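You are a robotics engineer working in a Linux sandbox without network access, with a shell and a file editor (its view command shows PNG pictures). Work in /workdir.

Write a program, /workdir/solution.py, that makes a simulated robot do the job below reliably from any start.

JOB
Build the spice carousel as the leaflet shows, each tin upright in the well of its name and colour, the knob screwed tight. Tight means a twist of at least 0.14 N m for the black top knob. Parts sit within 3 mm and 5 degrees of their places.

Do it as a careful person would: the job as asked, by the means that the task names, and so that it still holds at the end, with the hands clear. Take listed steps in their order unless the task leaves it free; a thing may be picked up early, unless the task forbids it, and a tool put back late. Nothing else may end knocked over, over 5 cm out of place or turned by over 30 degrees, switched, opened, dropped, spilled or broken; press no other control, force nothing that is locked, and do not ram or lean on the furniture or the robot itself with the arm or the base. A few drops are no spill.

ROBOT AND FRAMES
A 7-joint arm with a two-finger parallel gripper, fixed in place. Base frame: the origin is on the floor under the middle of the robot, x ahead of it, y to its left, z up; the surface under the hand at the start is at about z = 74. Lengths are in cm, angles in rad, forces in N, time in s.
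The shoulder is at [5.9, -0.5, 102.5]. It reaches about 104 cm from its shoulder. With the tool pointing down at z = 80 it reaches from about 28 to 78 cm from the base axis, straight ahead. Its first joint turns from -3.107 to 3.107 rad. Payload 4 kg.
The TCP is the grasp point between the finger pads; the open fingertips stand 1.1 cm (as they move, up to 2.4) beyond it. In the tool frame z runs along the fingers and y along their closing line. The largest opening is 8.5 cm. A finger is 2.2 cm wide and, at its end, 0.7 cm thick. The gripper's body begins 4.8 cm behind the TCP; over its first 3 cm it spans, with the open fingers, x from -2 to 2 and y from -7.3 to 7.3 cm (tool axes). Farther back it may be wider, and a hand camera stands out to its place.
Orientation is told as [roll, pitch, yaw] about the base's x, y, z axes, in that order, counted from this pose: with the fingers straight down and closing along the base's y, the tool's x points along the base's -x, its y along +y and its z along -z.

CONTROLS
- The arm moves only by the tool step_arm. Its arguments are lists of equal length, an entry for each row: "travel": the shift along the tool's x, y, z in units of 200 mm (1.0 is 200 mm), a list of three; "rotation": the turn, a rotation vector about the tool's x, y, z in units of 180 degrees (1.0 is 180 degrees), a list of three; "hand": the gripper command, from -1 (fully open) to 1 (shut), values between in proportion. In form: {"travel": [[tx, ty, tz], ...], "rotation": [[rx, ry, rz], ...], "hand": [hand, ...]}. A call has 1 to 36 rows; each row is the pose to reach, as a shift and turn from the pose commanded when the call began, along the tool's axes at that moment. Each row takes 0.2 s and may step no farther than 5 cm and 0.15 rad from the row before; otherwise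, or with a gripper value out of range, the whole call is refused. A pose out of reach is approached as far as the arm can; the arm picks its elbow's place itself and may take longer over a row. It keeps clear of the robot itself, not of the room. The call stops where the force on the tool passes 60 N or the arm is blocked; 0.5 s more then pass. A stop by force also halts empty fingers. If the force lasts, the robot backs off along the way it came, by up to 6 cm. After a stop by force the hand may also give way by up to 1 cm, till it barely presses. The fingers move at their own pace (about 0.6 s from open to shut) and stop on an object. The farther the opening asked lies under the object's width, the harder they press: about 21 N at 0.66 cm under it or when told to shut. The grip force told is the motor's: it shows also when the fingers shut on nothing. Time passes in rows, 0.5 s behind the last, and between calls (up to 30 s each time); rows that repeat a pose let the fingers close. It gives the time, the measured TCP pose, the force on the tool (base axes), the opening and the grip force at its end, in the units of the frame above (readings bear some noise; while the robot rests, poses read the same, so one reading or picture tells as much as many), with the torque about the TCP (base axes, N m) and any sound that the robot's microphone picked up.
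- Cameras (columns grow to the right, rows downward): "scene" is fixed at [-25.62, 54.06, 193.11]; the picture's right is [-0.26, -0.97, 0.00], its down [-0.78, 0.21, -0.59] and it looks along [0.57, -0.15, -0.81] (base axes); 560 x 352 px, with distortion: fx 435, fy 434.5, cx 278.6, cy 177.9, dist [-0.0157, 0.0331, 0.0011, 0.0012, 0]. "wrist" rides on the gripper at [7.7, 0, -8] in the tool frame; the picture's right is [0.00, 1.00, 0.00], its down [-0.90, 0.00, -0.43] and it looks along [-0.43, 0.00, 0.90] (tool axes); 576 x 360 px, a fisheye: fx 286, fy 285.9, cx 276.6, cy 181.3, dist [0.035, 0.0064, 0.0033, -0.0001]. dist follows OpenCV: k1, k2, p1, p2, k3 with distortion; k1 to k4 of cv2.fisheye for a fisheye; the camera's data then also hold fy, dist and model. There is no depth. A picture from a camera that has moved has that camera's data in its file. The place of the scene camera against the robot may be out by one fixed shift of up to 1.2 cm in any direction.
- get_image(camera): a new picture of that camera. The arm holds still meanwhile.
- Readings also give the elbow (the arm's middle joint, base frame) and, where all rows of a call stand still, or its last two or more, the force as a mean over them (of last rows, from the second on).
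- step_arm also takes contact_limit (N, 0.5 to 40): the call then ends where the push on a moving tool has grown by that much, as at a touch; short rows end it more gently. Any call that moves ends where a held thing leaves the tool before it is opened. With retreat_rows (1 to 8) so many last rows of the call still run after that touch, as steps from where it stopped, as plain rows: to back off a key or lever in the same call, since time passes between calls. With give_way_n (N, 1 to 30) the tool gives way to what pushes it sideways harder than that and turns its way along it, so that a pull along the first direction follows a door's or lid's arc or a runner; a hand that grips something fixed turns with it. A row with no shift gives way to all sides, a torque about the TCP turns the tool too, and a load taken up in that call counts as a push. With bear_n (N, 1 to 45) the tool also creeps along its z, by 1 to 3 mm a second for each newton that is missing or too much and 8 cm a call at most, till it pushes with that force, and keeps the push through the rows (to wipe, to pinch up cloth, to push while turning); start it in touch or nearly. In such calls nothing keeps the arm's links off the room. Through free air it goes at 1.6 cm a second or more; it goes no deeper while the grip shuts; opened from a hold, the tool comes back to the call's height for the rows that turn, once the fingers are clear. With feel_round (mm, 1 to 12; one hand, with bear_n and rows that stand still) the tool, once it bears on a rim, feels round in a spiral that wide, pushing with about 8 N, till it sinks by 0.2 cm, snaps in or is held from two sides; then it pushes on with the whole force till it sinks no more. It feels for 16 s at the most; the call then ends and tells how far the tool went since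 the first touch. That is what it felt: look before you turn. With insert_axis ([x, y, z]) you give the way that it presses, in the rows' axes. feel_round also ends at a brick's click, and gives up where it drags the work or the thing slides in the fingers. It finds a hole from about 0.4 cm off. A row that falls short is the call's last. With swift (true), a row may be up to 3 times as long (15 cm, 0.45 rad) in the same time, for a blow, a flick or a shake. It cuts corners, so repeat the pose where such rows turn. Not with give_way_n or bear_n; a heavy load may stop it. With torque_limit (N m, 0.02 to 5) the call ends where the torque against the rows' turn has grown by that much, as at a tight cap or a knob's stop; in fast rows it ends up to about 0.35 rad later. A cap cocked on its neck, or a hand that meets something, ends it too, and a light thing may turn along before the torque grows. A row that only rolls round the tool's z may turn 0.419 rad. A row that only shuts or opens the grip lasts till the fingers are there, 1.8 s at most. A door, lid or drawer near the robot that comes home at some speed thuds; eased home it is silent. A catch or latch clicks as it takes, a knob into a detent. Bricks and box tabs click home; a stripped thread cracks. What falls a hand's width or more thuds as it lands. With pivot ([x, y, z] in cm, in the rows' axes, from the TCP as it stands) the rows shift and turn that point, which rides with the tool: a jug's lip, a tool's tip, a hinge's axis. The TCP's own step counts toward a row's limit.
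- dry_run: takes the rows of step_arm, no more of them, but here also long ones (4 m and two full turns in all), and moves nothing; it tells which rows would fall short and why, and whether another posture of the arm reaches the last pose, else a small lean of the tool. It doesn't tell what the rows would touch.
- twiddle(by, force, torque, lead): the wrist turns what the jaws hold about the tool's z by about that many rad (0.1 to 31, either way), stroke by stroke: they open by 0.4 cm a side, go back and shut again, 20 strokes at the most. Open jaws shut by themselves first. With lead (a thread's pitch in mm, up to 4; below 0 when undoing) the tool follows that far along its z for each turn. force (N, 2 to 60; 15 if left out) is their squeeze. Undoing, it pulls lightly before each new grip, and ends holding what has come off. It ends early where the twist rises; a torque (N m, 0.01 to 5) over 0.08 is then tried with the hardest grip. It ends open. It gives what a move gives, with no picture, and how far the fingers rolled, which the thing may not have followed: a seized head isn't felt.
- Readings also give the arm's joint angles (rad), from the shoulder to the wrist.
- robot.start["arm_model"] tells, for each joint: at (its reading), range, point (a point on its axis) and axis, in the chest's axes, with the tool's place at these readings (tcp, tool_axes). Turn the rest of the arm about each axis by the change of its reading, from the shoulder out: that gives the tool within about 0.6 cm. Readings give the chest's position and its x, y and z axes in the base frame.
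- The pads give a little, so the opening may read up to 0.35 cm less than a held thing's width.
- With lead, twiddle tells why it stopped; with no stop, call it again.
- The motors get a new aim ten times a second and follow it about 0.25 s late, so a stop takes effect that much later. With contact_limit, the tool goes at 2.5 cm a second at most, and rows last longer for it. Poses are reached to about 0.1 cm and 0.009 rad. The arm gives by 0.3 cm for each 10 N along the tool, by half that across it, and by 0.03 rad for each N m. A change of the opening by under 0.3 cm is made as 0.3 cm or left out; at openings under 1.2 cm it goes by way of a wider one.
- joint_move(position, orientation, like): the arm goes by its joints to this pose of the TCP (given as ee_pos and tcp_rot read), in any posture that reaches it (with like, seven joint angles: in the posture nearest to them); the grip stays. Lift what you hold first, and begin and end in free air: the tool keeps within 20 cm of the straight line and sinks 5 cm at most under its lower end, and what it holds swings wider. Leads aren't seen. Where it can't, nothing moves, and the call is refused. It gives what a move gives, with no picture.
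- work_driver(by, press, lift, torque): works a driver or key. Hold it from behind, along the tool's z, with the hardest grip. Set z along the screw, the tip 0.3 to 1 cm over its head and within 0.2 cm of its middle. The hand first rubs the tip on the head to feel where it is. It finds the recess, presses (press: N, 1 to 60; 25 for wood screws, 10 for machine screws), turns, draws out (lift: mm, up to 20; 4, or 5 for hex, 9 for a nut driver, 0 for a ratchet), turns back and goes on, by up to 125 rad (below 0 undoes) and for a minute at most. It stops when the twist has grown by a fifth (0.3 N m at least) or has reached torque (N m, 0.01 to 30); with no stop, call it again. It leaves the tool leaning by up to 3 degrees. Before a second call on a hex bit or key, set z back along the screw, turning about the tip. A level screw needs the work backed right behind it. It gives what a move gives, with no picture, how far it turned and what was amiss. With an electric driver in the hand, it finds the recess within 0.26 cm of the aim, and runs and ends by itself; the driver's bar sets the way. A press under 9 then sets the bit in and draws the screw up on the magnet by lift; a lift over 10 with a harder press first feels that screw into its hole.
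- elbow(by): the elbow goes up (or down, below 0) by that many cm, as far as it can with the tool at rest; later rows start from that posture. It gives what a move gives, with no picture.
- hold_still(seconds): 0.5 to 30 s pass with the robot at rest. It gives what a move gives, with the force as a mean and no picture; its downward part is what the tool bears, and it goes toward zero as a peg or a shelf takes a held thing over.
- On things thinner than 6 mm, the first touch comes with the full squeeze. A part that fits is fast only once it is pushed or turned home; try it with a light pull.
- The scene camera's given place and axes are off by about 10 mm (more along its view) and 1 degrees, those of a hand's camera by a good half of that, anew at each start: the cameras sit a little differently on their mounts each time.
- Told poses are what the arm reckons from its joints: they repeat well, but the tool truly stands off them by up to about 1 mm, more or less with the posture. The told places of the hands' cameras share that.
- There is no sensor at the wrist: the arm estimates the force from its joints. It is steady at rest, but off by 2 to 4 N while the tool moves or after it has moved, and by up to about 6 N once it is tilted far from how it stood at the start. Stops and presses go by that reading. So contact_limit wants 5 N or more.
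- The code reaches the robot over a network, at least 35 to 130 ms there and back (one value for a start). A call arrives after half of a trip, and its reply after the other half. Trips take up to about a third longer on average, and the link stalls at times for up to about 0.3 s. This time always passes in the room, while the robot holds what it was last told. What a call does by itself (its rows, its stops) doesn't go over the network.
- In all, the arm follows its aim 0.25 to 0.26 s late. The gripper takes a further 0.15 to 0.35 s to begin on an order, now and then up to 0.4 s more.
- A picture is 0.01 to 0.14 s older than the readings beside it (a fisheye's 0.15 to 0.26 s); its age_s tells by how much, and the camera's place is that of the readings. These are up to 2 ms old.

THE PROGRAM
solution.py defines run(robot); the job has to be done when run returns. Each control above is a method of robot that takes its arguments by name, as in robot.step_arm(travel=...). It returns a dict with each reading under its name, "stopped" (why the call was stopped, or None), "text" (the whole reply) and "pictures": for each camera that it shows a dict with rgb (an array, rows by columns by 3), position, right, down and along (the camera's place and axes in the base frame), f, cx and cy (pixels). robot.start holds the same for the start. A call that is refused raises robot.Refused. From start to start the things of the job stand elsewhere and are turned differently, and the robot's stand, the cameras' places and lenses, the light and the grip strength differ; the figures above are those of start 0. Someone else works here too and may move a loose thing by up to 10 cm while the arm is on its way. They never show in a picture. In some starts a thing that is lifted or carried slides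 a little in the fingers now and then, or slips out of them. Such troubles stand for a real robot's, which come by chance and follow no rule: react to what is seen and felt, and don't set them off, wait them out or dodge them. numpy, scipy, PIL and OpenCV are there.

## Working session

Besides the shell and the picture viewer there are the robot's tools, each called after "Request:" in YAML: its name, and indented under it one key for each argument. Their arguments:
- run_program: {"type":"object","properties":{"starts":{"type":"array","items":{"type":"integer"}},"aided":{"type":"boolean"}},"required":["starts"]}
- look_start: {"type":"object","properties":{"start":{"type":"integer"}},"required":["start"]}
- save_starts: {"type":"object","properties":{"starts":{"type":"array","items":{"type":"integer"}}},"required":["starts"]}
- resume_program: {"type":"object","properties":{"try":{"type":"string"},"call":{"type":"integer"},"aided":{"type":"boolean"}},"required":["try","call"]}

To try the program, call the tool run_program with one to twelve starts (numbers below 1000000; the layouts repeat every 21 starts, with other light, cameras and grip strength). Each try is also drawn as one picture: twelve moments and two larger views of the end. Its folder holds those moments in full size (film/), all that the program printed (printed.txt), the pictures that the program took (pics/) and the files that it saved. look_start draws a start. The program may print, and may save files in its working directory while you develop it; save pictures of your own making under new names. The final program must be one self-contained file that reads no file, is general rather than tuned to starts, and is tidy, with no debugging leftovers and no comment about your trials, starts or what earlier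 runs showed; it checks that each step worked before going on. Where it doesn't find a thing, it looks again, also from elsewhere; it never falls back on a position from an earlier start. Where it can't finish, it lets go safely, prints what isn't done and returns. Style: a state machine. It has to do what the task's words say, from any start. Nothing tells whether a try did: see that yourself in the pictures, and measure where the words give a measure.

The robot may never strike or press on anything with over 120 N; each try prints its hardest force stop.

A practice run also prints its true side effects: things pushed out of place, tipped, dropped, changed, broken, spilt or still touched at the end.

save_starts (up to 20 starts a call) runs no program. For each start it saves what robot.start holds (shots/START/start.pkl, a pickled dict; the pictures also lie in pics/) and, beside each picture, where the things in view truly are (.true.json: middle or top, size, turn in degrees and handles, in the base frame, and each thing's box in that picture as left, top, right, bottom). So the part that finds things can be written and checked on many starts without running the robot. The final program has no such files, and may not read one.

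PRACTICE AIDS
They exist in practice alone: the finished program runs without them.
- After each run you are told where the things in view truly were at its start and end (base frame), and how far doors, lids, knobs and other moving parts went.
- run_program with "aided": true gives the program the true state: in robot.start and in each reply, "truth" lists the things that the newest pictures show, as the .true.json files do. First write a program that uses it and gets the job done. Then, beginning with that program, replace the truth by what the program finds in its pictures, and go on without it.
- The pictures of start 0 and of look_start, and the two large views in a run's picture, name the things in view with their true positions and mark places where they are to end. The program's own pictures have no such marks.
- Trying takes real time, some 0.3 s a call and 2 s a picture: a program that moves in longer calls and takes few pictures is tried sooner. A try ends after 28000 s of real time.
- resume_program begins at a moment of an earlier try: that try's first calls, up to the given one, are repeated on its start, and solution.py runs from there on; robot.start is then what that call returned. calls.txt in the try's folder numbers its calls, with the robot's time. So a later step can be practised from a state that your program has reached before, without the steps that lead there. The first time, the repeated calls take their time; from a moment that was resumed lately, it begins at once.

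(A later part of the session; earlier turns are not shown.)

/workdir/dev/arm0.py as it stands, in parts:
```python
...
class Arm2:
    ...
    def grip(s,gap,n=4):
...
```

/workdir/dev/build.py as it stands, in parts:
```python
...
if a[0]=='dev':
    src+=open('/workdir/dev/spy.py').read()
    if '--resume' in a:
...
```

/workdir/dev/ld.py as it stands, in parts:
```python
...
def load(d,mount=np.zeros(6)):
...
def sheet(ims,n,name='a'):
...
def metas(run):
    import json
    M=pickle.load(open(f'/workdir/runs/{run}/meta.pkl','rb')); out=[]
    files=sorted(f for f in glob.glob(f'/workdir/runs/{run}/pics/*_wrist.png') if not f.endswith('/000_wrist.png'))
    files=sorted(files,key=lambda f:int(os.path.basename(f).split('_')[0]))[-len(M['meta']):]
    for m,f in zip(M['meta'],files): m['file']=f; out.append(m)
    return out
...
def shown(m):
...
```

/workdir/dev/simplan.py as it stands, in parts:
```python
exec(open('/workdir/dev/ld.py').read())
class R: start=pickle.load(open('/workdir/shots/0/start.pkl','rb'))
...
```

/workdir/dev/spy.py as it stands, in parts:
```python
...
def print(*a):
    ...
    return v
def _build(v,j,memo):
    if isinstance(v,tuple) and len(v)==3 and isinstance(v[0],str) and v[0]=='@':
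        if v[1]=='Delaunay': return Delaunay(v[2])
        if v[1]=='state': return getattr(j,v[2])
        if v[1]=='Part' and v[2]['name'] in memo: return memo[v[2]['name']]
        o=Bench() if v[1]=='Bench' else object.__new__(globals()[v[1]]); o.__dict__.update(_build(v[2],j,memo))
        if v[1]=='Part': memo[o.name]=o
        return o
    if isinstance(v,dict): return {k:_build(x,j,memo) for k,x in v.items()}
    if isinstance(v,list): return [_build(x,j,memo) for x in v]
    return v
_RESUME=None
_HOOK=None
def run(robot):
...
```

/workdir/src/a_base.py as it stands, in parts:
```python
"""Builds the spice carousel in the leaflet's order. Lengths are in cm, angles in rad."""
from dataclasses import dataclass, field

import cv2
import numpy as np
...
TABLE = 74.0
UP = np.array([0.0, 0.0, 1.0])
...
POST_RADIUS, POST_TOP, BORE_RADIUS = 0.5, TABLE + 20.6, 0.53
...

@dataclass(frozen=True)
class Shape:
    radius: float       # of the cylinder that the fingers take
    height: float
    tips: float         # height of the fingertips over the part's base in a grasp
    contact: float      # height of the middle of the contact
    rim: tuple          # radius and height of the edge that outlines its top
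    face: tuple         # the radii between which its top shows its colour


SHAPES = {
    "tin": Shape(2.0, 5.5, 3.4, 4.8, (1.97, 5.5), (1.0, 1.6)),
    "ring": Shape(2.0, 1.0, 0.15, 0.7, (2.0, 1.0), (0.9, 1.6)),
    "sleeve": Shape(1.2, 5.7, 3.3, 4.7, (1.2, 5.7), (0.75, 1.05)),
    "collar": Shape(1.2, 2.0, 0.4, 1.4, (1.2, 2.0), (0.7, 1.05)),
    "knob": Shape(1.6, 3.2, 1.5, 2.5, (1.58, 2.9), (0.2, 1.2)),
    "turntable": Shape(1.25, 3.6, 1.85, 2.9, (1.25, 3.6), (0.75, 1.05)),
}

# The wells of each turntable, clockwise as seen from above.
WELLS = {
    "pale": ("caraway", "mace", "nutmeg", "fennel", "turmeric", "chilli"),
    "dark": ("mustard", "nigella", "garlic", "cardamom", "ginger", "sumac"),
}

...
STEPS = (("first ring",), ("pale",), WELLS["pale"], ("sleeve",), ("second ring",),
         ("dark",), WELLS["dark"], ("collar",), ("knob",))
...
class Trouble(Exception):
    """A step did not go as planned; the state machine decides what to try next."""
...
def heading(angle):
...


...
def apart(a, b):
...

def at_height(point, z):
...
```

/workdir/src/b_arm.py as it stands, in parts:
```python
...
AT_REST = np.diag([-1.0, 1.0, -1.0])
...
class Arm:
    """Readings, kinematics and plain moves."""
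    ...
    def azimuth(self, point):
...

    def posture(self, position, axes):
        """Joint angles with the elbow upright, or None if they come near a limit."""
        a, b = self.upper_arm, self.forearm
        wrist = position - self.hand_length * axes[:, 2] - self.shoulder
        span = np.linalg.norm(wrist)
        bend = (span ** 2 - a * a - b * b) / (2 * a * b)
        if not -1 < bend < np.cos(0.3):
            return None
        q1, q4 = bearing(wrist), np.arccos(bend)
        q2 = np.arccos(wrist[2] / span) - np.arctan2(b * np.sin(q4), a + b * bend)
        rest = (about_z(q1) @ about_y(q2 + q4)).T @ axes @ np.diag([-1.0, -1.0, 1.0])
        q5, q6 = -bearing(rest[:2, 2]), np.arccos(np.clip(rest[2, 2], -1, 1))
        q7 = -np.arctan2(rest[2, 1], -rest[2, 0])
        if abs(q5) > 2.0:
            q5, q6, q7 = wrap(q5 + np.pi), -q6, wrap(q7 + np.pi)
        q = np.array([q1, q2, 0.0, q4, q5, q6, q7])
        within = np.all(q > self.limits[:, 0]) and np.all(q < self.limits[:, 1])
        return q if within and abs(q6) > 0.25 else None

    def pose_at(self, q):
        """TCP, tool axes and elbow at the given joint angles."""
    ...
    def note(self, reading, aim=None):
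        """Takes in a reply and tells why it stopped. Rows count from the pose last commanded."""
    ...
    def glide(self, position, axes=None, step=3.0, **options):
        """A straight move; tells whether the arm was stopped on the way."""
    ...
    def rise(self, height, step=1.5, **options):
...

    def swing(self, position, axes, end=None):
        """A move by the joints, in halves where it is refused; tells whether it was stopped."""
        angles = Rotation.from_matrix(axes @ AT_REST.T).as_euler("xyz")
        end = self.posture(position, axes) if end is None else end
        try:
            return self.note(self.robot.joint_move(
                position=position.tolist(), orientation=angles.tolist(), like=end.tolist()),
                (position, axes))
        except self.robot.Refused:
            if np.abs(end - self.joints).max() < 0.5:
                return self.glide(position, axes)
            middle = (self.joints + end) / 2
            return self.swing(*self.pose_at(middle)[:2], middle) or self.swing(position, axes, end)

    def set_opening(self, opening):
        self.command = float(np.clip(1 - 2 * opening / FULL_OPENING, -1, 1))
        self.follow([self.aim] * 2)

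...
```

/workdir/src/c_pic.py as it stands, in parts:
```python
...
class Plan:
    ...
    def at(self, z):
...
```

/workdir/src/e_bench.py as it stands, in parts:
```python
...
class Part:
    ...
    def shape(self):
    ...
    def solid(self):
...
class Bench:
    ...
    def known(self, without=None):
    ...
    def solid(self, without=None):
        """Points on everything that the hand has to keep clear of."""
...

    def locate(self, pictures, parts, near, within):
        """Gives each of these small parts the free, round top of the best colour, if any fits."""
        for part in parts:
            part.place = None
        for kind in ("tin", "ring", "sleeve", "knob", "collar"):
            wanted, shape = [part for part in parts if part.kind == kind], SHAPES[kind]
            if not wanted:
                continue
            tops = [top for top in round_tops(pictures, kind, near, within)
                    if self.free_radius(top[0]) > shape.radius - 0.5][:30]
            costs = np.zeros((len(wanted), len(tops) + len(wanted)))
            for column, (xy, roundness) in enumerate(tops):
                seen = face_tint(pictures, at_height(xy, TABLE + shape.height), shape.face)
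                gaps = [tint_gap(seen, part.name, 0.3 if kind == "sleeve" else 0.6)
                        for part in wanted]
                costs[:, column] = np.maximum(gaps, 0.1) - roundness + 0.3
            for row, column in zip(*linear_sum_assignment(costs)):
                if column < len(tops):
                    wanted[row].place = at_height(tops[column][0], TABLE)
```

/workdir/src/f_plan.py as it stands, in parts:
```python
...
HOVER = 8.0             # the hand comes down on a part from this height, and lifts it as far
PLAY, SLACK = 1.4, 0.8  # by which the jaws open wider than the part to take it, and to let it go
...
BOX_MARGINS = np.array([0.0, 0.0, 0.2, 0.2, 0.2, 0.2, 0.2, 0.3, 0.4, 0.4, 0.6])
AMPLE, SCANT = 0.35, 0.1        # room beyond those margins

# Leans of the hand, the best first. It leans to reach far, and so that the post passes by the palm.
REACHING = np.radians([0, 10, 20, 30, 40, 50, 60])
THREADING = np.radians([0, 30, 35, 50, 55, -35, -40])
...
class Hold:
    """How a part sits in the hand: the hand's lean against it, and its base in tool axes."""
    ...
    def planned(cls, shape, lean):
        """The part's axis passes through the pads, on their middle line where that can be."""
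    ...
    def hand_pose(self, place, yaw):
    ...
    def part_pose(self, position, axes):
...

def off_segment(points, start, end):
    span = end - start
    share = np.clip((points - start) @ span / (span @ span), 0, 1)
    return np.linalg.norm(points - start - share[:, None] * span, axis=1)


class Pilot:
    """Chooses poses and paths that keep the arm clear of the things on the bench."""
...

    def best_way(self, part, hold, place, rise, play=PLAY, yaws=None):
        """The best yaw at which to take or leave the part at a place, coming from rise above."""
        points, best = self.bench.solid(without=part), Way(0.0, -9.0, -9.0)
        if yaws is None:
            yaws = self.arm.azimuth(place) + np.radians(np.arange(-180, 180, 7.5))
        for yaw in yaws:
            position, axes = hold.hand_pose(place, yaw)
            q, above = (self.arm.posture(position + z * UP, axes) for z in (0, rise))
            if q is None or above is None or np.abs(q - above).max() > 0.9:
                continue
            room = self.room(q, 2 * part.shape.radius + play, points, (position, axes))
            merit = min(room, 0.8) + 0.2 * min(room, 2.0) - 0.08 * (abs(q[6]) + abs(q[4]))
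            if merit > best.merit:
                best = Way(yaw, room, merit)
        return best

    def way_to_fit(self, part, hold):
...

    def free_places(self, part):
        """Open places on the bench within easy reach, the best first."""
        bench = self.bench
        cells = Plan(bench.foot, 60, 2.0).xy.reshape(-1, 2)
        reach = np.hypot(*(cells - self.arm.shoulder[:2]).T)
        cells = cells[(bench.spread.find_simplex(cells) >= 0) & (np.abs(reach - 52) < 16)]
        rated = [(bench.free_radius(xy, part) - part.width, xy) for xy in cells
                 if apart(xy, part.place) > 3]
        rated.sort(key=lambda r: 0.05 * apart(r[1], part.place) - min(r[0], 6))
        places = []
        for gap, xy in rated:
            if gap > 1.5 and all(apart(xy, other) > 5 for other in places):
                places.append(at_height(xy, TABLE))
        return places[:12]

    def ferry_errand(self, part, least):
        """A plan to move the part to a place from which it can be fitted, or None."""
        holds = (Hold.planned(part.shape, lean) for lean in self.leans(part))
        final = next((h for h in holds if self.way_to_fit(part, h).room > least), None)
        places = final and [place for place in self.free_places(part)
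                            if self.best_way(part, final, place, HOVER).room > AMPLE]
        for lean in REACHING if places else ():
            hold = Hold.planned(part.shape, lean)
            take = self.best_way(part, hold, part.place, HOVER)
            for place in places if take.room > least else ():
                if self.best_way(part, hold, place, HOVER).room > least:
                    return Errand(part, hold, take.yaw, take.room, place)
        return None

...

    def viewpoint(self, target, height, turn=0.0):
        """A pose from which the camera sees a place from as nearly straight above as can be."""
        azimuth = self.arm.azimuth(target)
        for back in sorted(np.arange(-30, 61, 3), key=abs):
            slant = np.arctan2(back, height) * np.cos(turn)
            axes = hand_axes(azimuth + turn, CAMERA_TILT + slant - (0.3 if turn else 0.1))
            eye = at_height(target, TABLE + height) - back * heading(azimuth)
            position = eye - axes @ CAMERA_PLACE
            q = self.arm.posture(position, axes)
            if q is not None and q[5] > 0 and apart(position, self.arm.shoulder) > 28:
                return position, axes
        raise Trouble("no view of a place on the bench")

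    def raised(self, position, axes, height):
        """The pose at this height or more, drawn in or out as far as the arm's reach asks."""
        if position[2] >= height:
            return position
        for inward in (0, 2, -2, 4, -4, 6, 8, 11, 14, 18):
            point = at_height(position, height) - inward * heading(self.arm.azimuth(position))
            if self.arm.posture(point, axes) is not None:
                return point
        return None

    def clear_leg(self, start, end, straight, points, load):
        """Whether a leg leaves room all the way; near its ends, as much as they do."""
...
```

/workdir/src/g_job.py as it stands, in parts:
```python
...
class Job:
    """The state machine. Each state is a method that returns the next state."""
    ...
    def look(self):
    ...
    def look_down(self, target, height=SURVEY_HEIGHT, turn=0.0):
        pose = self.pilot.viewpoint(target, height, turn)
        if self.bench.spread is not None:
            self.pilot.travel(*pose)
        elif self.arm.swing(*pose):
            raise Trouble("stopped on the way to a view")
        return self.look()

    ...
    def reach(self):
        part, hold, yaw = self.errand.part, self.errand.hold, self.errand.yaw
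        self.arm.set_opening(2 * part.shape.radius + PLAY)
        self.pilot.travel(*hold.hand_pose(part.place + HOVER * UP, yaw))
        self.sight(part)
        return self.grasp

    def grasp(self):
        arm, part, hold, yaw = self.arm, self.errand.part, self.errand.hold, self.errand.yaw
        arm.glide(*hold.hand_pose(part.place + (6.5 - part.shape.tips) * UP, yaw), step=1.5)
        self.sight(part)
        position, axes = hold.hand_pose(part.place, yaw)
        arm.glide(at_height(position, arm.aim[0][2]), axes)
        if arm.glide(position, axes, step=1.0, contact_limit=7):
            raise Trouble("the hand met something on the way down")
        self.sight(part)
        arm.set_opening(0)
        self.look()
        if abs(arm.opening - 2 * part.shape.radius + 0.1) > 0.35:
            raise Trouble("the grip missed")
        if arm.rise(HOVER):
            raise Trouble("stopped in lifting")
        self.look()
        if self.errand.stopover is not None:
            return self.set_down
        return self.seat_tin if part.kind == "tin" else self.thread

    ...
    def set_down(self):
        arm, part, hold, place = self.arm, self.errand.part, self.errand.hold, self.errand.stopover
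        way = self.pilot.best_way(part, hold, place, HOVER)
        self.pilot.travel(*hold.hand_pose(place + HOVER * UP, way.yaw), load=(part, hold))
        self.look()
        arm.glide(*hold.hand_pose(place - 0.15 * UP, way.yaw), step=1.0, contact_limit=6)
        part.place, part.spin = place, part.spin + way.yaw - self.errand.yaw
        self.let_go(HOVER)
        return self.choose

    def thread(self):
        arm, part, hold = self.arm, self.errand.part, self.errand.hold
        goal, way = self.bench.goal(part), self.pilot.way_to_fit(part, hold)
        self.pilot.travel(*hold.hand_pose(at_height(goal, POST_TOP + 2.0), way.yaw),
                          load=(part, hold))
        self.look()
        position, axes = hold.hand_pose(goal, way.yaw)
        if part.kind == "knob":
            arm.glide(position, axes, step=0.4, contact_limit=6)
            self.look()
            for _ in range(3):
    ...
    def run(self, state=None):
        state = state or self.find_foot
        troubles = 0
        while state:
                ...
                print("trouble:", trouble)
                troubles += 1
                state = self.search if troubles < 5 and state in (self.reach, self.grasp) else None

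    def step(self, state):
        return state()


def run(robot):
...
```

View /workdir/v/a.png

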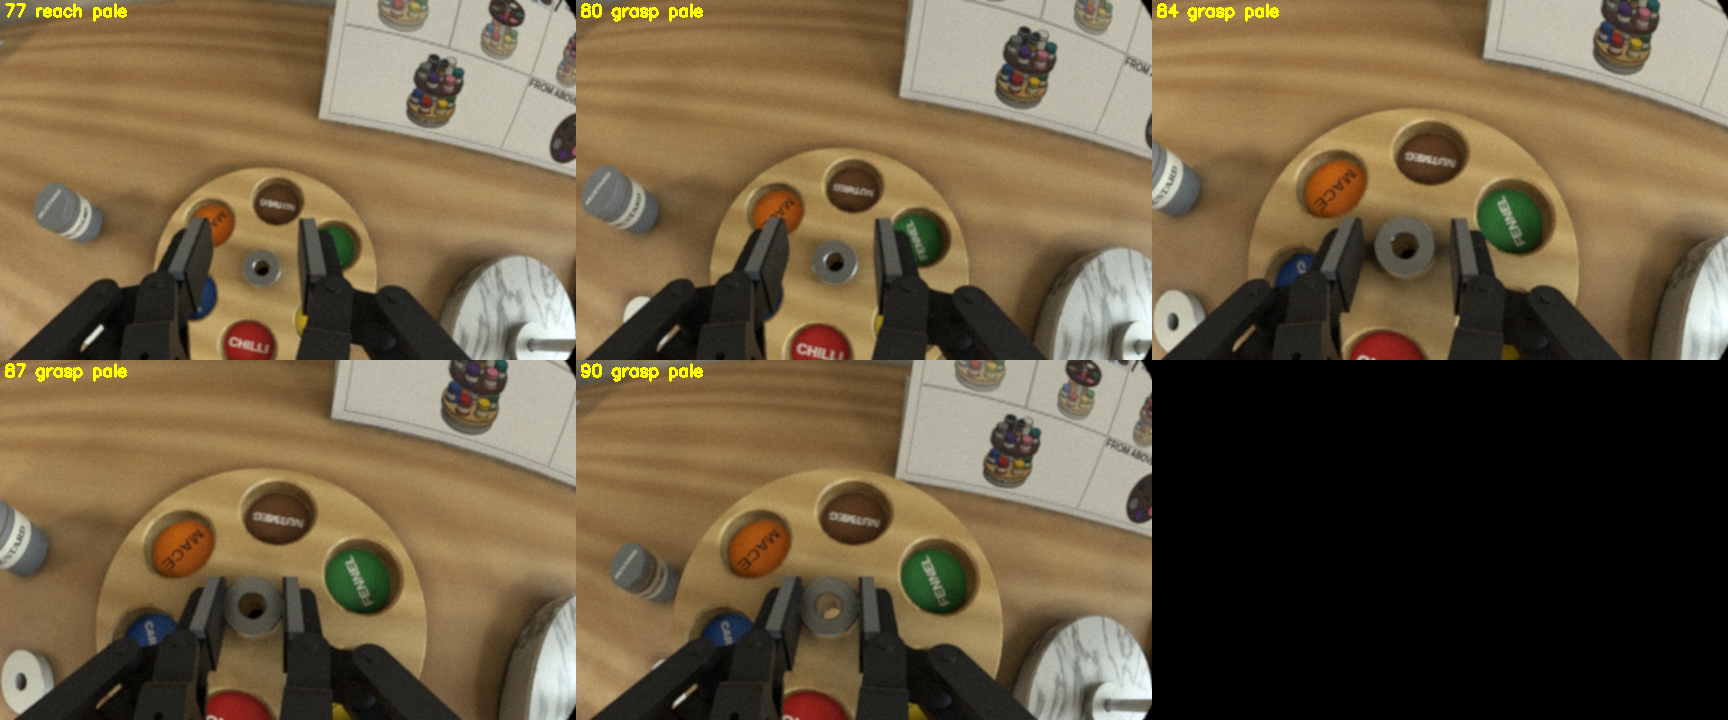

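```bash
cd /workdir && cat dev/simplan.py | head -60; cat > dev/st.py <<'E'
exec(open('/workdir/dev/ld.py').read())
_src=open('/workdir/dev/spy.py').read(); exec(_src[_src.index('def _build'):_src.index('_RESUME=None')])
class FakeRobot:
    class Refused(Exception): pass
def state(run,n):
    M=pickle.load(open(f'/workdir/runs/{run}/meta.pkl','rb')); d,name,cmd,n,model=M['states'][n]
    r=FakeRobot(); start=pickle.load(open('/workdir/shots/%d/start.pkl'%(int(run.split('start')[1])%21),'rb')); r.start=dict(start,**model)
    j=Job(r); j.__dict__.update(_build(d,j,{})); j.pilot=Pilot(j.arm,j.bench)
    ms=[m for m in M['meta'] if m['n']<=n]; j.arm.note(ms[-1]['reading']); return j
E
cat > /tmp/t.py <<'E'
exec(open('/workdir/dev/st.py').read())
j=state('015_start3',92); P=j.pilot; e=j.errand; part,hold=e.part,e.hold
goal,way=j.bench.goal(part),P.way_to_fit(part,hold); print(way,np.degrees(way.yaw-j.arm.azimuth(goal)),np.degrees(e.yaw-j.arm.azimuth(part.place)))
position,axes=hold.hand_pose(at_height(goal,POST_TOP+2),way.yaw); print(position,j.arm.posture(position,axes),j.arm.joints)
points=j.bench.solid(without=part); start,sa=j.arm.position,j.arm.axes
for height in np.arange(min(start[2],position[2]),TABLE+52,2.5):
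    first,last=P.raised(start,sa,height),P.raised(position,axes,height)
    print(height,first,last,first is not None and last is not None and (j.arm.posture(first,sa),j.arm.posture(last,axes),P.clear_leg((first,sa),(last,axes),False,points,(part,hold))))
E
python3 /tmp/t.py
```

```text
exec(open('/workdir/dev/ld.py').read())
class R: start=pickle.load(open('/workdir/shots/0/start.pkl','rb'))
def simulate(B,verbose=True):
    A=Arm(R); Pl=Pilot(A,B); out=[]
    B.spread=Delaunay([p.place[:2] for p in B.known()])
    for step in STEPS:
        while True:
            todo=[B.parts[n] for n in step if not B.parts[n].fitted]
            if not todo: break
            t0=time.time(); e=Pl.errand(todo)
            if e is None:
                out.append('NONE:'+','.join(p.name for p in todo))
                for p in todo: p.place=B.goal(p); p.fitted=True
                break
            r=apart(e.part.place,A.shoulder)
            if e.stopover is not None:
                out.append('%s(r%d)>ferry L%d %.1f'%(e.part.name[:5],r,round(np.degrees(e.hold.lean)),e.room)); e.part.place=e.stopover
            else:
                w=Pl.way_to_fit(e.part,e.hold); out.append('%s(r%d) L%d %.1f/%.1f@%d'%(e.part.name[:5],r,round(np.degrees(e.hold.lean)),e.room,w.room,np.degrees(wrap(w.yaw-(bearing(B.goal(e.part)-B.foot) if e.part.kind=='tin' else A.azimuth(B.foot))))))
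                e.part.place=B.goal(e.part); e.part.fitted=True; e.part.spin+=w.yaw-e.yaw
            if time.time()-t0>3: out[-1]+=' [%ds]'%(time.time()-t0)
    return out
if __name__=='__main__':
    for d,B in pickle.load(open('/tmp/BB.pkl','rb')).items():
        print(d,'foot r',round(apart(B.foot,[6,0])),'; '.join(simulate(B)))
Way(yaw=np.float64(2.3195002199532397), room=np.float64(0.6132559554665763), merit=np.float64(0.47410425214423424)) 105.00000000000001 -7.6197015663710195
[ 44.05  18.9  100.87] [ 0.03  0.68  0.    1.38 -0.62  1.72  2.4 ] [ 0.62  0.73 -0.67  2.34  2.51  0.9  -2.54]
86.22 [34.96 44.08 86.22] [ 44.05  18.9  100.87] (array([ 1.1 ,  0.61,  0.  ,  2.36, -0.29, -0.7 ,  0.07]), array([ 0.03,  0.68,  0.  ,  1.38, -0.62,  1.72,  2.4 ]), np.False_)
88.72 [34.96 44.08 88.72] [ 44.05  18.9  100.87] (array([ 1.1 ,  0.52,  0.  ,  2.35, -0.33, -0.61,  0.11]), array([ 0.03,  0.68,  0.  ,  1.38, -0.62,  1.72,  2.4 ]), np.False_)
91.22 [34.96 44.08 91.22] [ 44.05  18.9  100.87] (array([ 1.1 ,  0.44,  0.  ,  2.33, -0.38, -0.52,  0.18]), array([ 0.03,  0.68,  0.  ,  1.38, -0.62,  1.72,  2.4 ]), np.False_)
93.72 [34.96 44.08 93.72] [ 44.05  18.9  100.87] (array([ 1.1 ,  0.37,  0.  ,  2.3 , -0.46, -0.43,  0.27]), array([ 0.03,  0.68,  0.  ,  1.38, -0.62,  1.72,  2.4 ]), np.False_)
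96.22 [34.96 44.08 96.22] [ 44.05  18.9  100.87] (array([ 1.1 ,  0.3 ,  0.  ,  2.27, -0.58, -0.34,  0.4 ]), array([ 0.03,  0.68,  0.  ,  1.38, -0.62,  1.72,  2.4 ]), np.False_)
98.72 [34.96 44.08 98.72] [ 44.05  18.9  100.87] (array([ 1.1 ,  0.24,  0.  ,  2.24, -0.78, -0.27,  0.6 ]), array([ 0.03,  0.68,  0.  ,  1.38, -0.62,  1.72,  2.4 ]), np.False_)
101.22 None [ 44.05  18.9  101.22] False
103.72 None [ 44.05  18.9  103.72] False
106.22 [ 28.92  34.89 106.22] [ 44.05  18.9  106.22] (array([ 1.16, -0.18,  0.  ,  2.35,  1.11,  0.26, -1.29]), array([ 0.03,  0.62,  0.  ,  1.29, -0.64,  1.84,  2.32]), np.False_)
108.72 [ 34.96  44.08 108.72] [ 44.05  18.9  108.72] (array([ 1.1 ,  0.05,  0.  ,  2.05,  0.8 ,  0.26, -0.95]), array([ 0.03,  0.6 ,  0.  ,  1.24, -0.65,  1.89,  2.27]), np.False_)
111.22 [ 34.96  44.08 111.22] [ 34.2   14.01 111.22] (array([ 1.1 ,  0.02,  0.  ,  1.99,  0.61,  0.33, -0.75]), array([-0.08,  0.36,  0.  ,  1.56, -0.58,  1.89,  2.41]), np.False_)
113.72 [ 34.96  44.08 113.72] None False
116.22 [ 34.96  44.08 116.22] None False
118.72 [ 34.96  44.08 118.72] None False
121.22 [ 34.96  44.08 121.22] None False
123.72 [ 34.96  44.08 123.72] None False
```

```bash
cd /workdir && python3 - <<'E'
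p='src/a_base.py'; s=open(p).read()
s=s.replace("from dataclasses import dataclass, field\n","from dataclasses import dataclass, field\nfrom itertools import product\n")
open(p,'w').write(s)
p='src/b_arm.py'; s=open(p).read()
s=s.replace('''    def posture(self, position, axes):
        """Joint angles with the elbow upright, or None if they come near a limit."""''','''    def posture(self, position, axes, side=1):
        """Joint angles with the elbow upright and the wrist bent to a side; None near a limit."""''')
s=s.replace("        if abs(q5) > 2.0:\n","        if side < 0:\n")
a=s.index("    def swing("); b=s.index("    def set_opening")
s=s[:a]+'''    def swing(self, q, pose=None):
        """A move by the joints, in halves where it is refused; tells whether it was stopped."""
        position, axes = pose or self.pose_at(q)[:2]
        angles = Rotation.from_matrix(axes @ AT_REST.T).as_euler("xyz")
        try:
            return self.note(self.robot.joint_move(
                position=position.tolist(), orientation=angles.tolist(), like=q.tolist()),
                (position, axes))
        except self.robot.Refused:
            if np.abs(q - self.joints).max() < 0.3:
                return self.glide(position, axes)
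            return self.swing((self.joints + q) / 2) or self.swing(q, pose)

'''+s[b:]
open(p,'w').write(s)

p='src/f_plan.py'; s=open(p).read()
a=s.index("@dataclass\nclass Way"); b=s.index("def off_segment")
s=s[:a]+'''@dataclass
class Way:
    """How the hand comes down on a place: its yaw, the posture above, the room that it leaves."""
    yaw: float
    above: np.ndarray
    room: float

    @property
    def merit(self):
        strain = abs(self.above[4]) + abs(self.above[6]) + 4 * max(0.6 - abs(self.above[5]), 0)
        return min(self.room, 0.8) + 0.2 * min(self.room, 2.0) - 0.08 * strain


@dataclass
class Errand:
    """A plan to take a part, and to fit it or, if it has a stopover, to set it down there."""
    part: Part
    hold: Hold
    take: Way
    leave: Way
    stopover: np.ndarray = None


'''+s[b:]
a=s.index("    def best_way("); b=s.index("    def free_places")
s=s[:a]+'''    def ways(self, part, hold, place, least, rise=HOVER, play=PLAY):
        """The ways to take or leave the part at a place, coming straight down from rise above."""
        points, ways = self.bench.solid(without=part), []
        for yaw in self.arm.azimuth(place) + np.radians(np.arange(-180, 180, 7.5)):
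            position, axes = hold.hand_pose(place, yaw)
            for side in (1, -1) if hold.lean else (1,):
                line = [self.arm.posture(position + z * UP, axes, side) for z in (0, rise / 2, rise)]
                if all(q is not None for q in line) and np.abs(np.diff(line, axis=0)).max() < 0.55:
                    room = self.room(line[0], 2 * part.shape.radius + play, points, (position, axes))
                    ways += [Way(yaw, line[-1], room)] * int(room > least)
        return ways

    def ways_to_fit(self, part, hold, least):
        goal = self.bench.goal(part)
        return self.ways(part, hold, goal, least, self.bench.entry(part) - goal[2], SLACK)

    def leans(self, part):
        return {"tin": REACHING[:4], "knob": REACHING[:1]}.get(part.kind, THREADING)

    def join(self, part, hold, takes, leaves, stopover=None):
        """The errand with the best pair of ways between which the part can be carried level."""
        pairs = sorted(product(takes, leaves), key=lambda pair: (
            0.05 * np.abs(pair[0].above - pair[1].above).sum() - pair[0].merit - pair[1].merit))
        for take, leave in pairs[:3] + pairs[3::len(pairs) // 5 + 1]:
            if self.route(take.above, leave.above, 2 * part.shape.radius, (part, hold)):
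                return Errand(part, hold, take, leave, stopover)
        return None

    def direct_errands(self, part, least):
        """Plans to take the part and fit it with one grip."""
        for lean in self.leans(part):
            hold = Hold.planned(part.shape, lean)
            takes = self.ways(part, hold, part.place, least)
            yield takes and self.join(part, hold, takes, self.ways_to_fit(part, hold, least))

'''+s[b:]
a=s.index("    def ferry_errand("); b=s.index("    def viewpoint")
s=s[:a]+'''    def ferry_errands(self, part, least):
        """Plans to move the part to a place from which it can be fitted."""
        holds = (Hold.planned(part.shape, lean) for lean in self.leans(part))
        final = next((hold for hold in holds if self.ways_to_fit(part, hold, least)), None)
        places = [place for place in self.free_places(part)
                  if final and self.ways(part, final, place, AMPLE)]
        for lean in REACHING:
            hold = Hold.planned(part.shape, lean)
            takes = self.ways(part, hold, part.place, least)
            for place in places if takes else ():
                yield self.join(part, hold, takes, self.ways(part, hold, place, least), place)

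    def errand(self, parts):
        """The simplest roomy plan for the first of these parts that has one, or None."""
        return next((errand for part in parts for least in (AMPLE, SCANT)
                     for plans in (self.direct_errands, self.ferry_errands)
                     for errand in plans(part, least) if errand), None)

'''+s[b:]
s=s.replace("""            if q is not None and q[5] > 0 and apart(position, self.arm.shoulder) > 28:
                return position, axes""","""            if q is not None and abs(q[4]) < 2 and apart(position, self.arm.shoulder) > 28:
                return q""")
s=s.replace('"""A pose from which the camera','"""A posture from which the camera')
a=s.index("    def raised(")
s=s[:a]+'''    def raised(self, q, height):
        """The posture with the TCP at this height or more, the hand turned alike where it can be."""
        position, axes, _ = self.arm.pose_at(q)
        if position[2] > height - 1:
            return q
        for inward in (0, 3, 6, 10):
            point = at_height(position, height) - inward * heading(self.arm.azimuth(position))
            lifted = self.arm.posture(point, axes, np.sign(q[5]))
            if lifted is not None and np.abs(lifted - q).max() < 1:
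                return lifted
        return q - np.eye(7)[1] * (height - position[2]) / apart(position, self.arm.shoulder)

    def clearance(self, q, opening, points, load):
        """The room that arm and load leave in a posture; none if the load is tilted much."""
        position, axes, _ = self.arm.pose_at(q)
        room = min(self.room(q, opening, points), position[2] - TABLE - 4)
        if not load:
            return room
        part, hold = load
        base, axes = hold.part_pose(position, axes)
        local = (points - base) @ axes
        beside = np.maximum(np.hypot(local[:, 0], local[:, 1]) - part.width, 0)
        under = np.maximum(np.maximum(-local[:, 2], local[:, 2] - part.shape.height), 0)
        level = axes[2, 2] > np.cos(CARRYING_TILT)
        return min(room, np.hypot(beside, under).min(), base[2] - TABLE) if level else -9.0

    def route(self, start, end, opening, load=None):
        """The postures of the lowest path through free air, or None."""
        points, verdicts = self.bench.solid(without=load and load[0]), {}
        ends = [(self.arm.pose_at(q)[0], max(self.clearance(q, opening, points, load), 0.2))
                for q in (start, end)]

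        def roomy(q):
            position = self.arm.pose_at(q)[0]
            needed = min(2.0, *(room + 0.1 * np.linalg.norm(position - at) for at, room in ends))
            return self.clearance(q, opening, points, load) > needed - 0.3

        def clear(a, b):
            if (*a, *b) not in verdicts:
                shares = np.linspace(0, 1, int(np.abs(b - a) @ JOINT_LEVERS / 2) + 2)[1:]
                verdicts[(*a, *b)] = all(roomy(a + (b - a) * share)
                                         for first in range(5) for share in shares[first::5])
            return verdicts[(*a, *b)]

        for height in np.arange(min(at[2] for at, _ in ends), TABLE + 55, 3.0):
            first, last = self.raised(start, height), self.raised(end, height)
            for path in ([start, last, end], [start, first, end], [start, first, last, end]):
                legs = [(a, b) for a, b in zip(path, path[1:]) if a is not b]
                if all(clear(*leg) for leg in legs):
                    return [b for _, b in legs]
        return None

    def travel(self, q, pose=None, load=None):
        """Goes to a posture through free air; load is the part in the hand, with its hold."""
        path = self.route(self.arm.joints, q, self.arm.opening, load)
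        if not path:
            raise Trouble("no free path")
        for via in path:
            if self.arm.swing(via, pose if via is q else None):
                raise Trouble(f"stopped on the way: {self.arm.reading['stopped']}")
'''
s=s.replace("AMPLE, SCANT = 0.35, 0.1        # room beyond those margins\n","""AMPLE, SCANT = 0.35, 0.1        # room beyond those margins
CARRYING_TILT = 0.3
JOINT_LEVERS = np.array([50, 40, 20, 30, 15, 15, 8])    # about how far the hand goes for each rad
""")
open(p,'w').write(s)

p='src/e_bench.py'; s=open(p).read()
s=s.replace('''    def locate(self''','''    def entry(self, part):
        """The height of the part's base from which it is lowered to its goal."""
        return self.goal(part)[2] + 6.7 if part.kind == "tin" else POST_TOP + 2.0

    def locate(self''')
open(p,'w').write(s)

p='src/g_job.py'; s=open(p).read()
s=s.replace("""        pose = self.pilot.viewpoint(target, height, turn)
        if self.bench.spread is not None:
            self.pilot.travel(*pose)
        elif self.arm.swing(*pose):""","""        q = self.pilot.viewpoint(target, height, turn)
        if self.bench.spread is not None:
            self.pilot.travel(q)
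        elif self.arm.swing(q):""")
s=s.replace("self.errand.yaw","self.errand.take.yaw")
s=s.replace("self.pilot.travel(*hold.hand_pose(part.place + HOVER * UP, yaw))","self.pilot.travel(self.errand.take.above, hold.hand_pose(part.place + HOVER * UP, yaw))")
s=s.replace("way = self.pilot.best_way(part, hold, place, HOVER)","way = self.errand.leave")
s=s.replace("self.pilot.way_to_fit(part, hold)","self.errand.leave")
s=s.replace("self.pilot.travel(*hold.hand_pose(","self.pilot.travel(way.above, hold.hand_pose(")
s=s.replace("""                troubles += 1
                state = self.search if troubles < 5 and state in (self.reach, self.grasp) else None""","""                troubles += 1
                slipped = "left the tool" in str(trouble)
                if slipped:
                    self.arm.set_opening(8)
                    self.look()
                    self.errand.part.place = at_height(self.arm.position, TABLE)
                state = self.search if troubles < 8 and (slipped or state in (self.reach, self.grasp)) else None""")
s=s.replace("""        if arm.rise(HOVER):
            raise Trouble("stopped in lifting")""","""        if arm.rise(HOVER):
            raise Trouble("stopped in lifting " + arm.reading["stopped"])""")
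open(p,'w').write(s)
E
cat > dev/simplan.py <<'E'
exec(open('/workdir/dev/ld.py').read())
class R: start=pickle.load(open('/workdir/shots/0/start.pkl','rb'))
def simulate(B,verbose=True):
    A=Arm(R); Pl=Pilot(A,B); out=[]
    B.spread=Delaunay([p.place[:2] for p in B.known()]); q=Pl.viewpoint(B.foot,40)
    for step in STEPS:
        while True:
            todo=[B.parts[n] for n in step if not B.parts[n].fitted]
            if not todo: break
            t0=time.time(); e=Pl.errand(todo)
            if e is None:
                out.append('NONE:'+','.join(p.name for p in todo))
                for p in todo: p.place=B.goal(p); p.fitted=True
                break
            r=apart(e.part.place,A.shoulder)
            r0=Pl.route(q,e.take.above,2*e.part.shape.radius+PLAY); r1=Pl.route(e.take.above,e.leave.above,2*e.part.shape.radius,(e.part,e.hold)); q=e.leave.above
            out.append('%s(r%d)%s L%d %.1f/%.1f %s,%d'%(e.part.name[:5],r,'' if e.stopover is None else '>F',round(np.degrees(e.hold.lean)),e.take.room,e.leave.room,len(r0) if r0 else 'NOROUTE',len(r1)))
            if e.stopover is not None: e.part.place=e.stopover
            else: e.part.place=B.goal(e.part); e.part.fitted=True
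            e.part.spin+=e.leave.yaw-e.take.yaw
            if time.time()-t0>2.5: out[-1]+=' [%ds]'%(time.time()-t0)
    return out
if __name__=='__main__':
    for d,B in pickle.load(open('/tmp/BB.pkl','rb')).items():
        t=time.time(); print(d,'foot r',round(apart(B.foot,[6,0])),'; '.join(simulate(B)),'%.0fs'%(time.time()-t))
E
python3 dev/simplan.py
```

```text
runs/008_start0 foot r 62 first(r48) L55 0.9/0.3 1,2; pale(r66) L50 3.0/0.6 2,2; caraw(r48) L0 3.0/1.2 2,3; mace(r44) L0 2.7/0.9 1,2; nutme(r45) L0 2.4/1.0 2,2; fenne(r63) L0 3.0/1.2 1,1; turme(r37) L0 3.0/1.2 3,1; chill(r92)>F L40 3.0/3.0 2,1; chill(r55) L0 2.9/0.4 1,2; sleev(r49) L30 3.0/0.5 2,2; secon(r62) L30 1.8/0.4 1,2; dark(r70) L0 3.0/0.5 2,2; musta(r72) L10 3.0/2.4 1,1; nigel(r56) L0 3.0/2.1 1,3; garli(r82) L30 3.0/0.6 1,1; carda(r53) L10 1.9/1.7 2,3; ginge(r88)>F L40 3.0/3.0 1,2; ginge(r66) L0 3.0/2.0 1,1; sumac(r57) L0 3.0/0.8 2,3; colla(r47) L0 2.2/0.6 2,2; knob(r71)>F L10 3.0/3.0 2,1; knob(r66) L0 3.0/1.6 1,2 9s
runs/008_start1 foot r 43 first(r38) L55 1.6/0.3 1,2; pale(r56) L50 2.8/0.6 1,2; caraw(r48) L0 3.0/1.1 1,3; mace(r48) L0 3.0/0.8 1,1; nutme(r68) L0 2.2/0.9 1,1; fenne(r21) L20 3.0/1.9 3,1; turme(r43) L0 3.0/1.2 3,3; chill(r37) L0 3.0/0.4 1,2; sleev(r63) L30 3.0/0.5 3,2; secon(r57) L30 3.0/0.4 1,2; dark(r47) L0 3.0/0.5 2,2; musta(r29) L0 3.0/2.1 2,2; nigel(r40) L0 3.0/2.0 1,3; garli(r62) L0 3.0/2.0 1,1; carda(r56) L0 3.0/1.9 1,3; ginge(r33) L0 3.0/2.0 2,2; sumac(r69) L0 3.0/0.8 1,2; colla(r48) L0 3.0/0.6 2,2; knob(r26)>F L10 2.1/2.7 2,2; knob(r36) L0 2.6/1.4 1,2 9s
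runs/008_start3 foot r 42 first(r77) L55 1.6/0.3 1,1; pale(r53) L50 2.3/0.6 1,2; caraw(r50) L0 2.0/1.0 1,3; mace(r59) L0 3.0/0.9 1,2; nutme(r40) L0 3.0/1.1 2,3; fenne(r62) L0 2.2/1.0 1,2; turme(r53) L0 3.0/1.1 2,2; chill(r66) L0 3.0/0.5 2,3 [3s]; sleev(r29) L30 0.4/0.5 1,2; secon(r71) L30 3.0/0.4 1,1; dark(r64) L0 3.0/0.5 1,2; musta(r50) L0 3.0/2.4 1,1; nigel(r49) L0 2.3/2.0 2,3; garli(r77) L20 3.0/1.0 1,1; carda(r39) L0 2.1/2.0 2,3; ginge(r51) L0 3.0/2.1 1,1; sumac(r32) L0 3.0/0.8 2,3; colla(r27) L30 3.0/0.6 2,2; knob(r31) L0 0.4/1.4 2,2 9s
runs/008_start4 foot r 62 first(r42) L55 1.6/0.3 1,2; pale(r61) L50 2.8/0.6 2,2; caraw(r70) L0 2.1/1.1 1,3; mace(r42) L0 3.0/1.0 1,2; nutme(r61) L0 2.3/0.8 2,2; fenne(r71) L10 2.3/1.8 1,1; turme(r59) L0 3.0/1.2 3,1; chill(r80) L30 3.0/0.5 2,3 [6s]; sleev(r57) L30 3.0/0.5 3,2; secon(r47) L30 2.5/0.4 1,3; dark(r69) L0 3.0/0.5 2,2; musta(r58) L0 3.0/2.4 1,1; nigel(r75) L10 3.0/1.7 2,3; garli(r57) L10 3.0/1.6 1,1; carda(r50) L10 3.0/1.7 1,3; ginge(r65) L0 3.0/2.0 1,1; sumac(r44) L0 3.0/0.8 2,3; colla(r48) L0 3.0/0.6 2,2; knob(r51) L0 3.0/1.6 2,2 13s
runs/008_start7 foot r 52 first(r61) L55 1.0/0.3 1,2; pale(r50) L50 3.0/0.6 2,2; caraw(r45) L0 2.5/0.8 1,3; mace(r30) L0 2.1/0.8 2,3; nutme(r47) L0 2.1/1.0 2,3; fenne(r64) L0 3.0/1.0 1,2; turme(r30) L0 3.0/1.0 1,1; chill(r37) L0 2.6/0.5 1,3; sleev(r38) L30 2.1/0.5 1,2; secon(r30) L30 3.0/0.4 1,2; dark(r66) L0 3.0/0.5 2,2; musta(r55) L0 3.0/2.2 1,1; nigel(r51) L0 3.0/2.1 2,2; garli(r74) L10 3.0/2.0 1,2; carda(r66) L0 3.0/2.0 1,1; ginge(r75) L10 3.0/1.5 1,2; sumac(r44) L0 3.0/0.8 1,3; colla(r41) L0 2.2/0.6 2,2; knob(r40)>F L20 0.7/3.0 2,1; knob(r36) L0 1.9/1.5 2,2 7s
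runs/008_start9 foot r 59 first(r49) L55 1.6/0.3 1,2; pale(r56) L50 2.2/0.6 1,2; caraw(r68) L0 3.0/1.1 1,3; mace(r56) L0 2.1/0.8 1,1; nutme(r43) L0 3.0/1.0 1,2; fenne(r82) L30 2.3/2.1 2,1; turme(r65) L0 3.0/1.0 2,3; chill(r73) L10 2.7/0.6 2,2; sleev(r42) L30 2.8/0.5 1,2; secon(r68) L30 3.0/0.4 1,2; dark(r64) L0 3.0/0.5 2,2; musta(r38) L0 2.1/2.5 1,1; nigel(r76) L20 3.0/1.0 1,3; garli(r56) L0 3.0/2.0 2,2; carda(r40) L0 3.0/1.9 2,3; ginge(r68) L0 3.0/2.0 1,1; sumac(r57) L0 3.0/0.8 2,3; colla(r41) L0 2.0/0.6 2,2; knob(r37) L0 3.0/1.6 2,2 6s
```

```bash
cd /workdir && python3 dev/build.py dev
```

```text
(no output)
```

Request:
run_program:
  starts: [0,3]
  aided: true

```text
start 0: the program ran to its end; ended at 569 s after 402 calls; force stops 0; side effects: spice tray1 is still touched; picture: runs/016_start0/film.png
truly, at the start (base frame, cm): carousel foot middle [58.1, 34.0, 84.3], turned 145.0 degrees; chilli tin middle [96.8, 19.7, 76.7], turned -91.0 degrees; turmeric tin middle [33.6, 25.5, 76.7], turned 142.0 degrees; fennel tin middle [69.6, -5.5, 76.7], turned -53.0 degrees; nutmeg tin middle [25.6, 40.6, 76.7], turned 128.0 degrees; mace tin middle [15.8, 43.3, 76.7], turned -147.0 degrees; caraway tin middle [51.6, 15.0, 76.7], turned 19.0 degrees; pale wooden turntable middle [45.2, 53.6, 75.8], turned -47.0 degrees; white bearing ring middle [30.3, 58.0, 74.5], turned 40.0 degrees; sumac tin middle [17.9, 56.0, 76.7], turned -131.0 degrees; ginger tin middle [94.4, 1.1, 76.7], turned 32.0 degrees; cardamom tin middle [23.6, 50.9, 76.7], turned -140.0 degrees; garlic tin middle [87.7, 14.1, 76.7], turned -67.0 degrees; nigella tin middle [62.4, -0.4, 76.7], turned -138.0 degrees; mustard tin middle [33.2, 66.9, 76.7], turned 21.0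 degrees; dark wooden turntable middle [72.9, 20.9, 75.8], turned -44.0 degrees
truly, at the end (base frame, cm): carousel foot middle [58.1, 34.0, 84.3], turned 145.0 degrees; chilli tin middle [52.8, 31.7, 80.9], turned -39.0 degrees; turmeric tin middle [57.3, 28.1, 80.9], turned 150.0 degrees; mace tin middle [58.9, 39.6, 80.9], turned -178.0 degrees; caraway tin middle [53.6, 37.5, 80.9], turned -8.0 degrees; pale wooden turntable middle [58.1, 33.9, 79.3], turned -68.0 degrees; sumac tin middle [17.9, 56.0, 76.7], turned -131.0 degrees; ginger tin middle [94.4, 1.1, 76.7], turned 32.0 degrees; cardamom tin middle [23.6, 50.9, 76.7], turned -140.0 degrees; garlic tin middle [87.7, 14.1, 76.7], turned -67.0 degrees; nigella tin middle [62.4, -0.4, 76.7], turned -138.0 degrees; mustard tin middle [33.2, 66.9, 76.7], turned 21.0 degrees; dark wooden turntable middle [58.1, 33.9, 89.7], turned -35.0 degrees; brass collar middle [42.0, 31.0, 75.0], turned -90.0 degrees; black top knob middle [77.6, 1.5, 75.6], turned -168.0 degrees; carousel leaflet middle [79.7, 54.0, 87.3], turned -46.0 degrees
Done in 515 s, 402 calls, fitted 10

start 3: the program ran to its end; ended at 748 s after 546 calls; force stops 0; side effects: none; picture: runs/016_start3/film.png
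truly, at the start (base frame, cm): carousel foot middle [43.3, 19.8, 84.3], turned -40.0 degrees; chilli tin middle [70.8, -14.9, 76.7], turned 134.0 degrees; turmeric tin middle [5.0, 53.5, 76.7], turned -123.0 degrees; fennel tin middle [67.4, -9.2, 76.7], turned -180.0 degrees; nutmeg tin middle [17.1, 39.0, 76.7], turned -145.0 degrees; mace tin middle [21.6, 57.3, 76.7], turned -118.0 degrees; caraway tin middle [55.8, 7.5, 76.7], turned -32.0 degrees; pale wooden turntable middle [35.6, 44.9, 75.8], turned -43.0 degrees; white bearing ring middle [45.3, 60.0, 74.5], turned 113.0 degrees; sumac tin middle [16.1, 30.4, 76.7], turned -38.0 degrees; ginger tin middle [57.3, -0.3, 76.7], turned -129.0 degrees; cardamom tin middle [31.3, 31.0, 76.7], turned 38.0 degrees; garlic tin middle [82.4, 11.2, 76.7], turned -65.0 degrees; nigella tin middle [54.7, -9.7, 76.7], turned -35.0 degrees; mustard tin middle [15.8, 50.0, 76.7], turned -15.0 degrees; dark wooden turntable middle [67.7, 17.2, 75.8], turned -45.0 degrees
truly, at the end (base frame, cm): carousel foot middle [43.3, 19.8, 84.3], turned -40.0 degrees; chilli tin middle [37.8, 21.4, 80.8], turned -164.0 degrees; turmeric tin middle [39.1, 15.7, 80.8], turned 158.0 degrees; fennel tin middle [44.7, 14.2, 80.9], turned -78.0 degrees; nutmeg tin middle [48.8, 18.2, 80.9], turned 92.0 degrees; mace tin middle [47.5, 23.7, 80.9], turned 178.0 degrees; caraway tin middle [42.0, 25.3, 80.8], turned -11.0 degrees; pale wooden turntable middle [43.3, 19.8, 79.3], turned -106.0 degrees; sumac tin middle [16.1, 30.4, 76.7], turned -38.0 degrees; ginger tin middle [57.3, -0.3, 76.7], turned -129.0 degrees; cardamom tin middle [31.3, 31.0, 76.7], turned 38.0 degrees; garlic tin middle [82.4, 11.2, 76.7], turned -65.0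 degrees; nigella tin middle [54.7, -9.7, 76.7], turned -35.0 degrees; mustard tin middle [37.5, 20.2, 91.2], turned -63.0 degrees; dark wooden turntable middle [43.3, 19.8, 89.7], turned -33.0 degrees; long steel spacer middle [43.3, 19.7, 84.0], turned -149.0 degrees
Done in 670 s, 546 calls, fitted 12
```

```bash
cd /workdir; for s in 0 3; do echo "--- $s"; grep -E "trouble|seated|felt|search|REFUSED|heard|left the|Done" runs/016_start$s/log.txt | cut -c1-220; tail -n 14 runs/016_start$s/log.txt | cut -c1-260; done
```

```text
--- 0
  seated first ring [0.07 0.03 0.02]
  seated pale [ 0.04 -0.04  0.02]
  seated caraway [ 0.02  0.04 -0.02]
  seated mace [-0.02  0.08  0.02]
  seated nutmeg [0.05 0.03 0.01]
  seated fennel [-0.02  0.06  0.08]
  seated turmeric [0.04 0.03 0.05]
  seated chilli [ 0.04 -0.01  0.04]
   #305 step_arm  t440 [33.21 41.13 84.96] F [ 0.3  0.9 -4.2] gap 0.0 stopped in row 4: the held thing left the tool; the commanded pose is now the measured one
trouble: stopped in lifting stopped in row 4: the held thing left the tool; the commanded pose is now the measured one
== search after #308 ('sleeve', 30, '') 389s
  search sleeve [32.84 41.52 74.  ]
  seated sleeve [0.01 0.05 0.22]
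  seated second ring [-0.02  0.05  0.12]
  seated dark [-0.    0.04  0.73]
Done in 515 s, 402 calls, fitted 10
   #386 step_arm {'contact_limit': 7} t551 [72.9  20.82 78.29] F [-0.9  0.2  0.1] gap 3.92 
   #388 picture
  sight dark [ 0.04 -0.06] 94
   #391 picture
   #394 picture
== thread after #394 ('dark', 0, '') 500s
   #395 joint_move  t559 [ 67.28  18.81 101.25] F [-0.6  0.6 -2.5] gap 2.4 
   #396 joint_move  t561 [ 58.21  33.9  100.94] F [ 0.8  0.6 -3.5] gap 2.4 
   #398 picture
   #399 step_arm {'contact_limit': 6} t565 [58.17 33.89 97.29] F [-0.2  0.3 -2.4] gap 2.4 
   #400 step_arm {'contact_limit': 12} t568 [58.22 33.91 92.83] F [-0.5  0.6 -1.1] gap 2.4 stopped in row 11: TOUCH
  seated dark [-0.    0.04  0.73]
   #402 picture
Done in 515 s, 402 calls, fitted 10
--- 3
  seated first ring [0.01 0.02 0.05]
  seated pale [0.01 0.01 0.01]
  seated caraway [0.01 0.08 0.03]
  seated mace [ 0.06  0.03 -0.03]
  seated nutmeg [ 0.02 -0.02  0.03]
  seated fennel [-0.01  0.15  0.87]
  felt fennel [ 0.08 -0.28 -0.41]
  seated turmeric [0.06 0.02 0.06]
  seated chilli [-0.01  0.02  0.06]
  seated sleeve [ 0.02 -0.01 -0.  ]
  seated second ring [0.01 0.03 0.09]
  seated dark [0.01 0.03 0.12]
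  seated mustard [0.05 0.04 1.22]
  felt mustard [-0.04 -0.08 -0.01]
trouble: the nigella is not where it was
== search after #399 ('nigella', 0, '') 546s
  search nigella [54.74 -9.72 74.  ]
trouble: the nigella is not where it was
== search after #420 ('nigella', 0, '') 565s
  search nigella [54.74 -9.72 74.  ]
trouble: the nigella is not where it was
== search after #441 ('nigella', 0, '') 585s
  search nigella [54.71 -9.73 74.  ]
trouble: the nigella is not where it was
== search after #462 ('nigella', 0, '') 604s
  search nigella [54.75 -9.69 74.  ]
trouble: the nigella is not where it was
== search after #483 ('nigella', 0, '') 620s
  search nigella [54.73 -9.73 74.  ]
trouble: the nigella is not where it was
== search after #504 ('nigella', 0, '') 637s
  search nigella [54.7  -9.63 74.  ]
trouble: the nigella is not where it was
== search after #525 ('nigella', 0, '') 654s
  search nigella [54.71 -9.7  74.  ]
trouble: the nigella is not where it was
Done in 670 s, 546 calls, fitted 12
  search nigella [54.71 -9.7  74.  ]
== choose after #535  663s
== reach after #535 ('nigella', 0, '') 663s
   #537 joint_move  t740 [54.68 -9.74 87.63] F [0.8 2.5 1.7] gap 5.37 
   #539 picture
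  sight nigella [0.1  0.02] 26
== grasp after #539 ('nigella', 0, '') 666s
   #542 picture
  sight nigella [ 0.02 -0.04] 20
   #544 step_arm {'contact_limit': 7} t747 [54.83 -9.71 79.67] F [1.9 1.  1.5] gap 5.37 
   #546 picture
  sight nigella [0. 0.] 0
trouble: the nigella is not where it was
Done in 670 s, 546 calls, fitted 12
```

```bash
cd /workdir && python3 - <<'E'
exec(open('/workdir/dev/ld.py').read())
a=[m for m in metas('016_start0') if m['n'] in(304,308,391,394,398,402)]; b=[m for m in metas('016_start3') if m['n'] in (539,542,546)]
sheet([shown(m) for m in a+b],3)
E
sed -n '/choose after #29/,/== search/p' runs/016_start0/log.txt | cut -c1-200 | head -30
```

```text
(no output)
```

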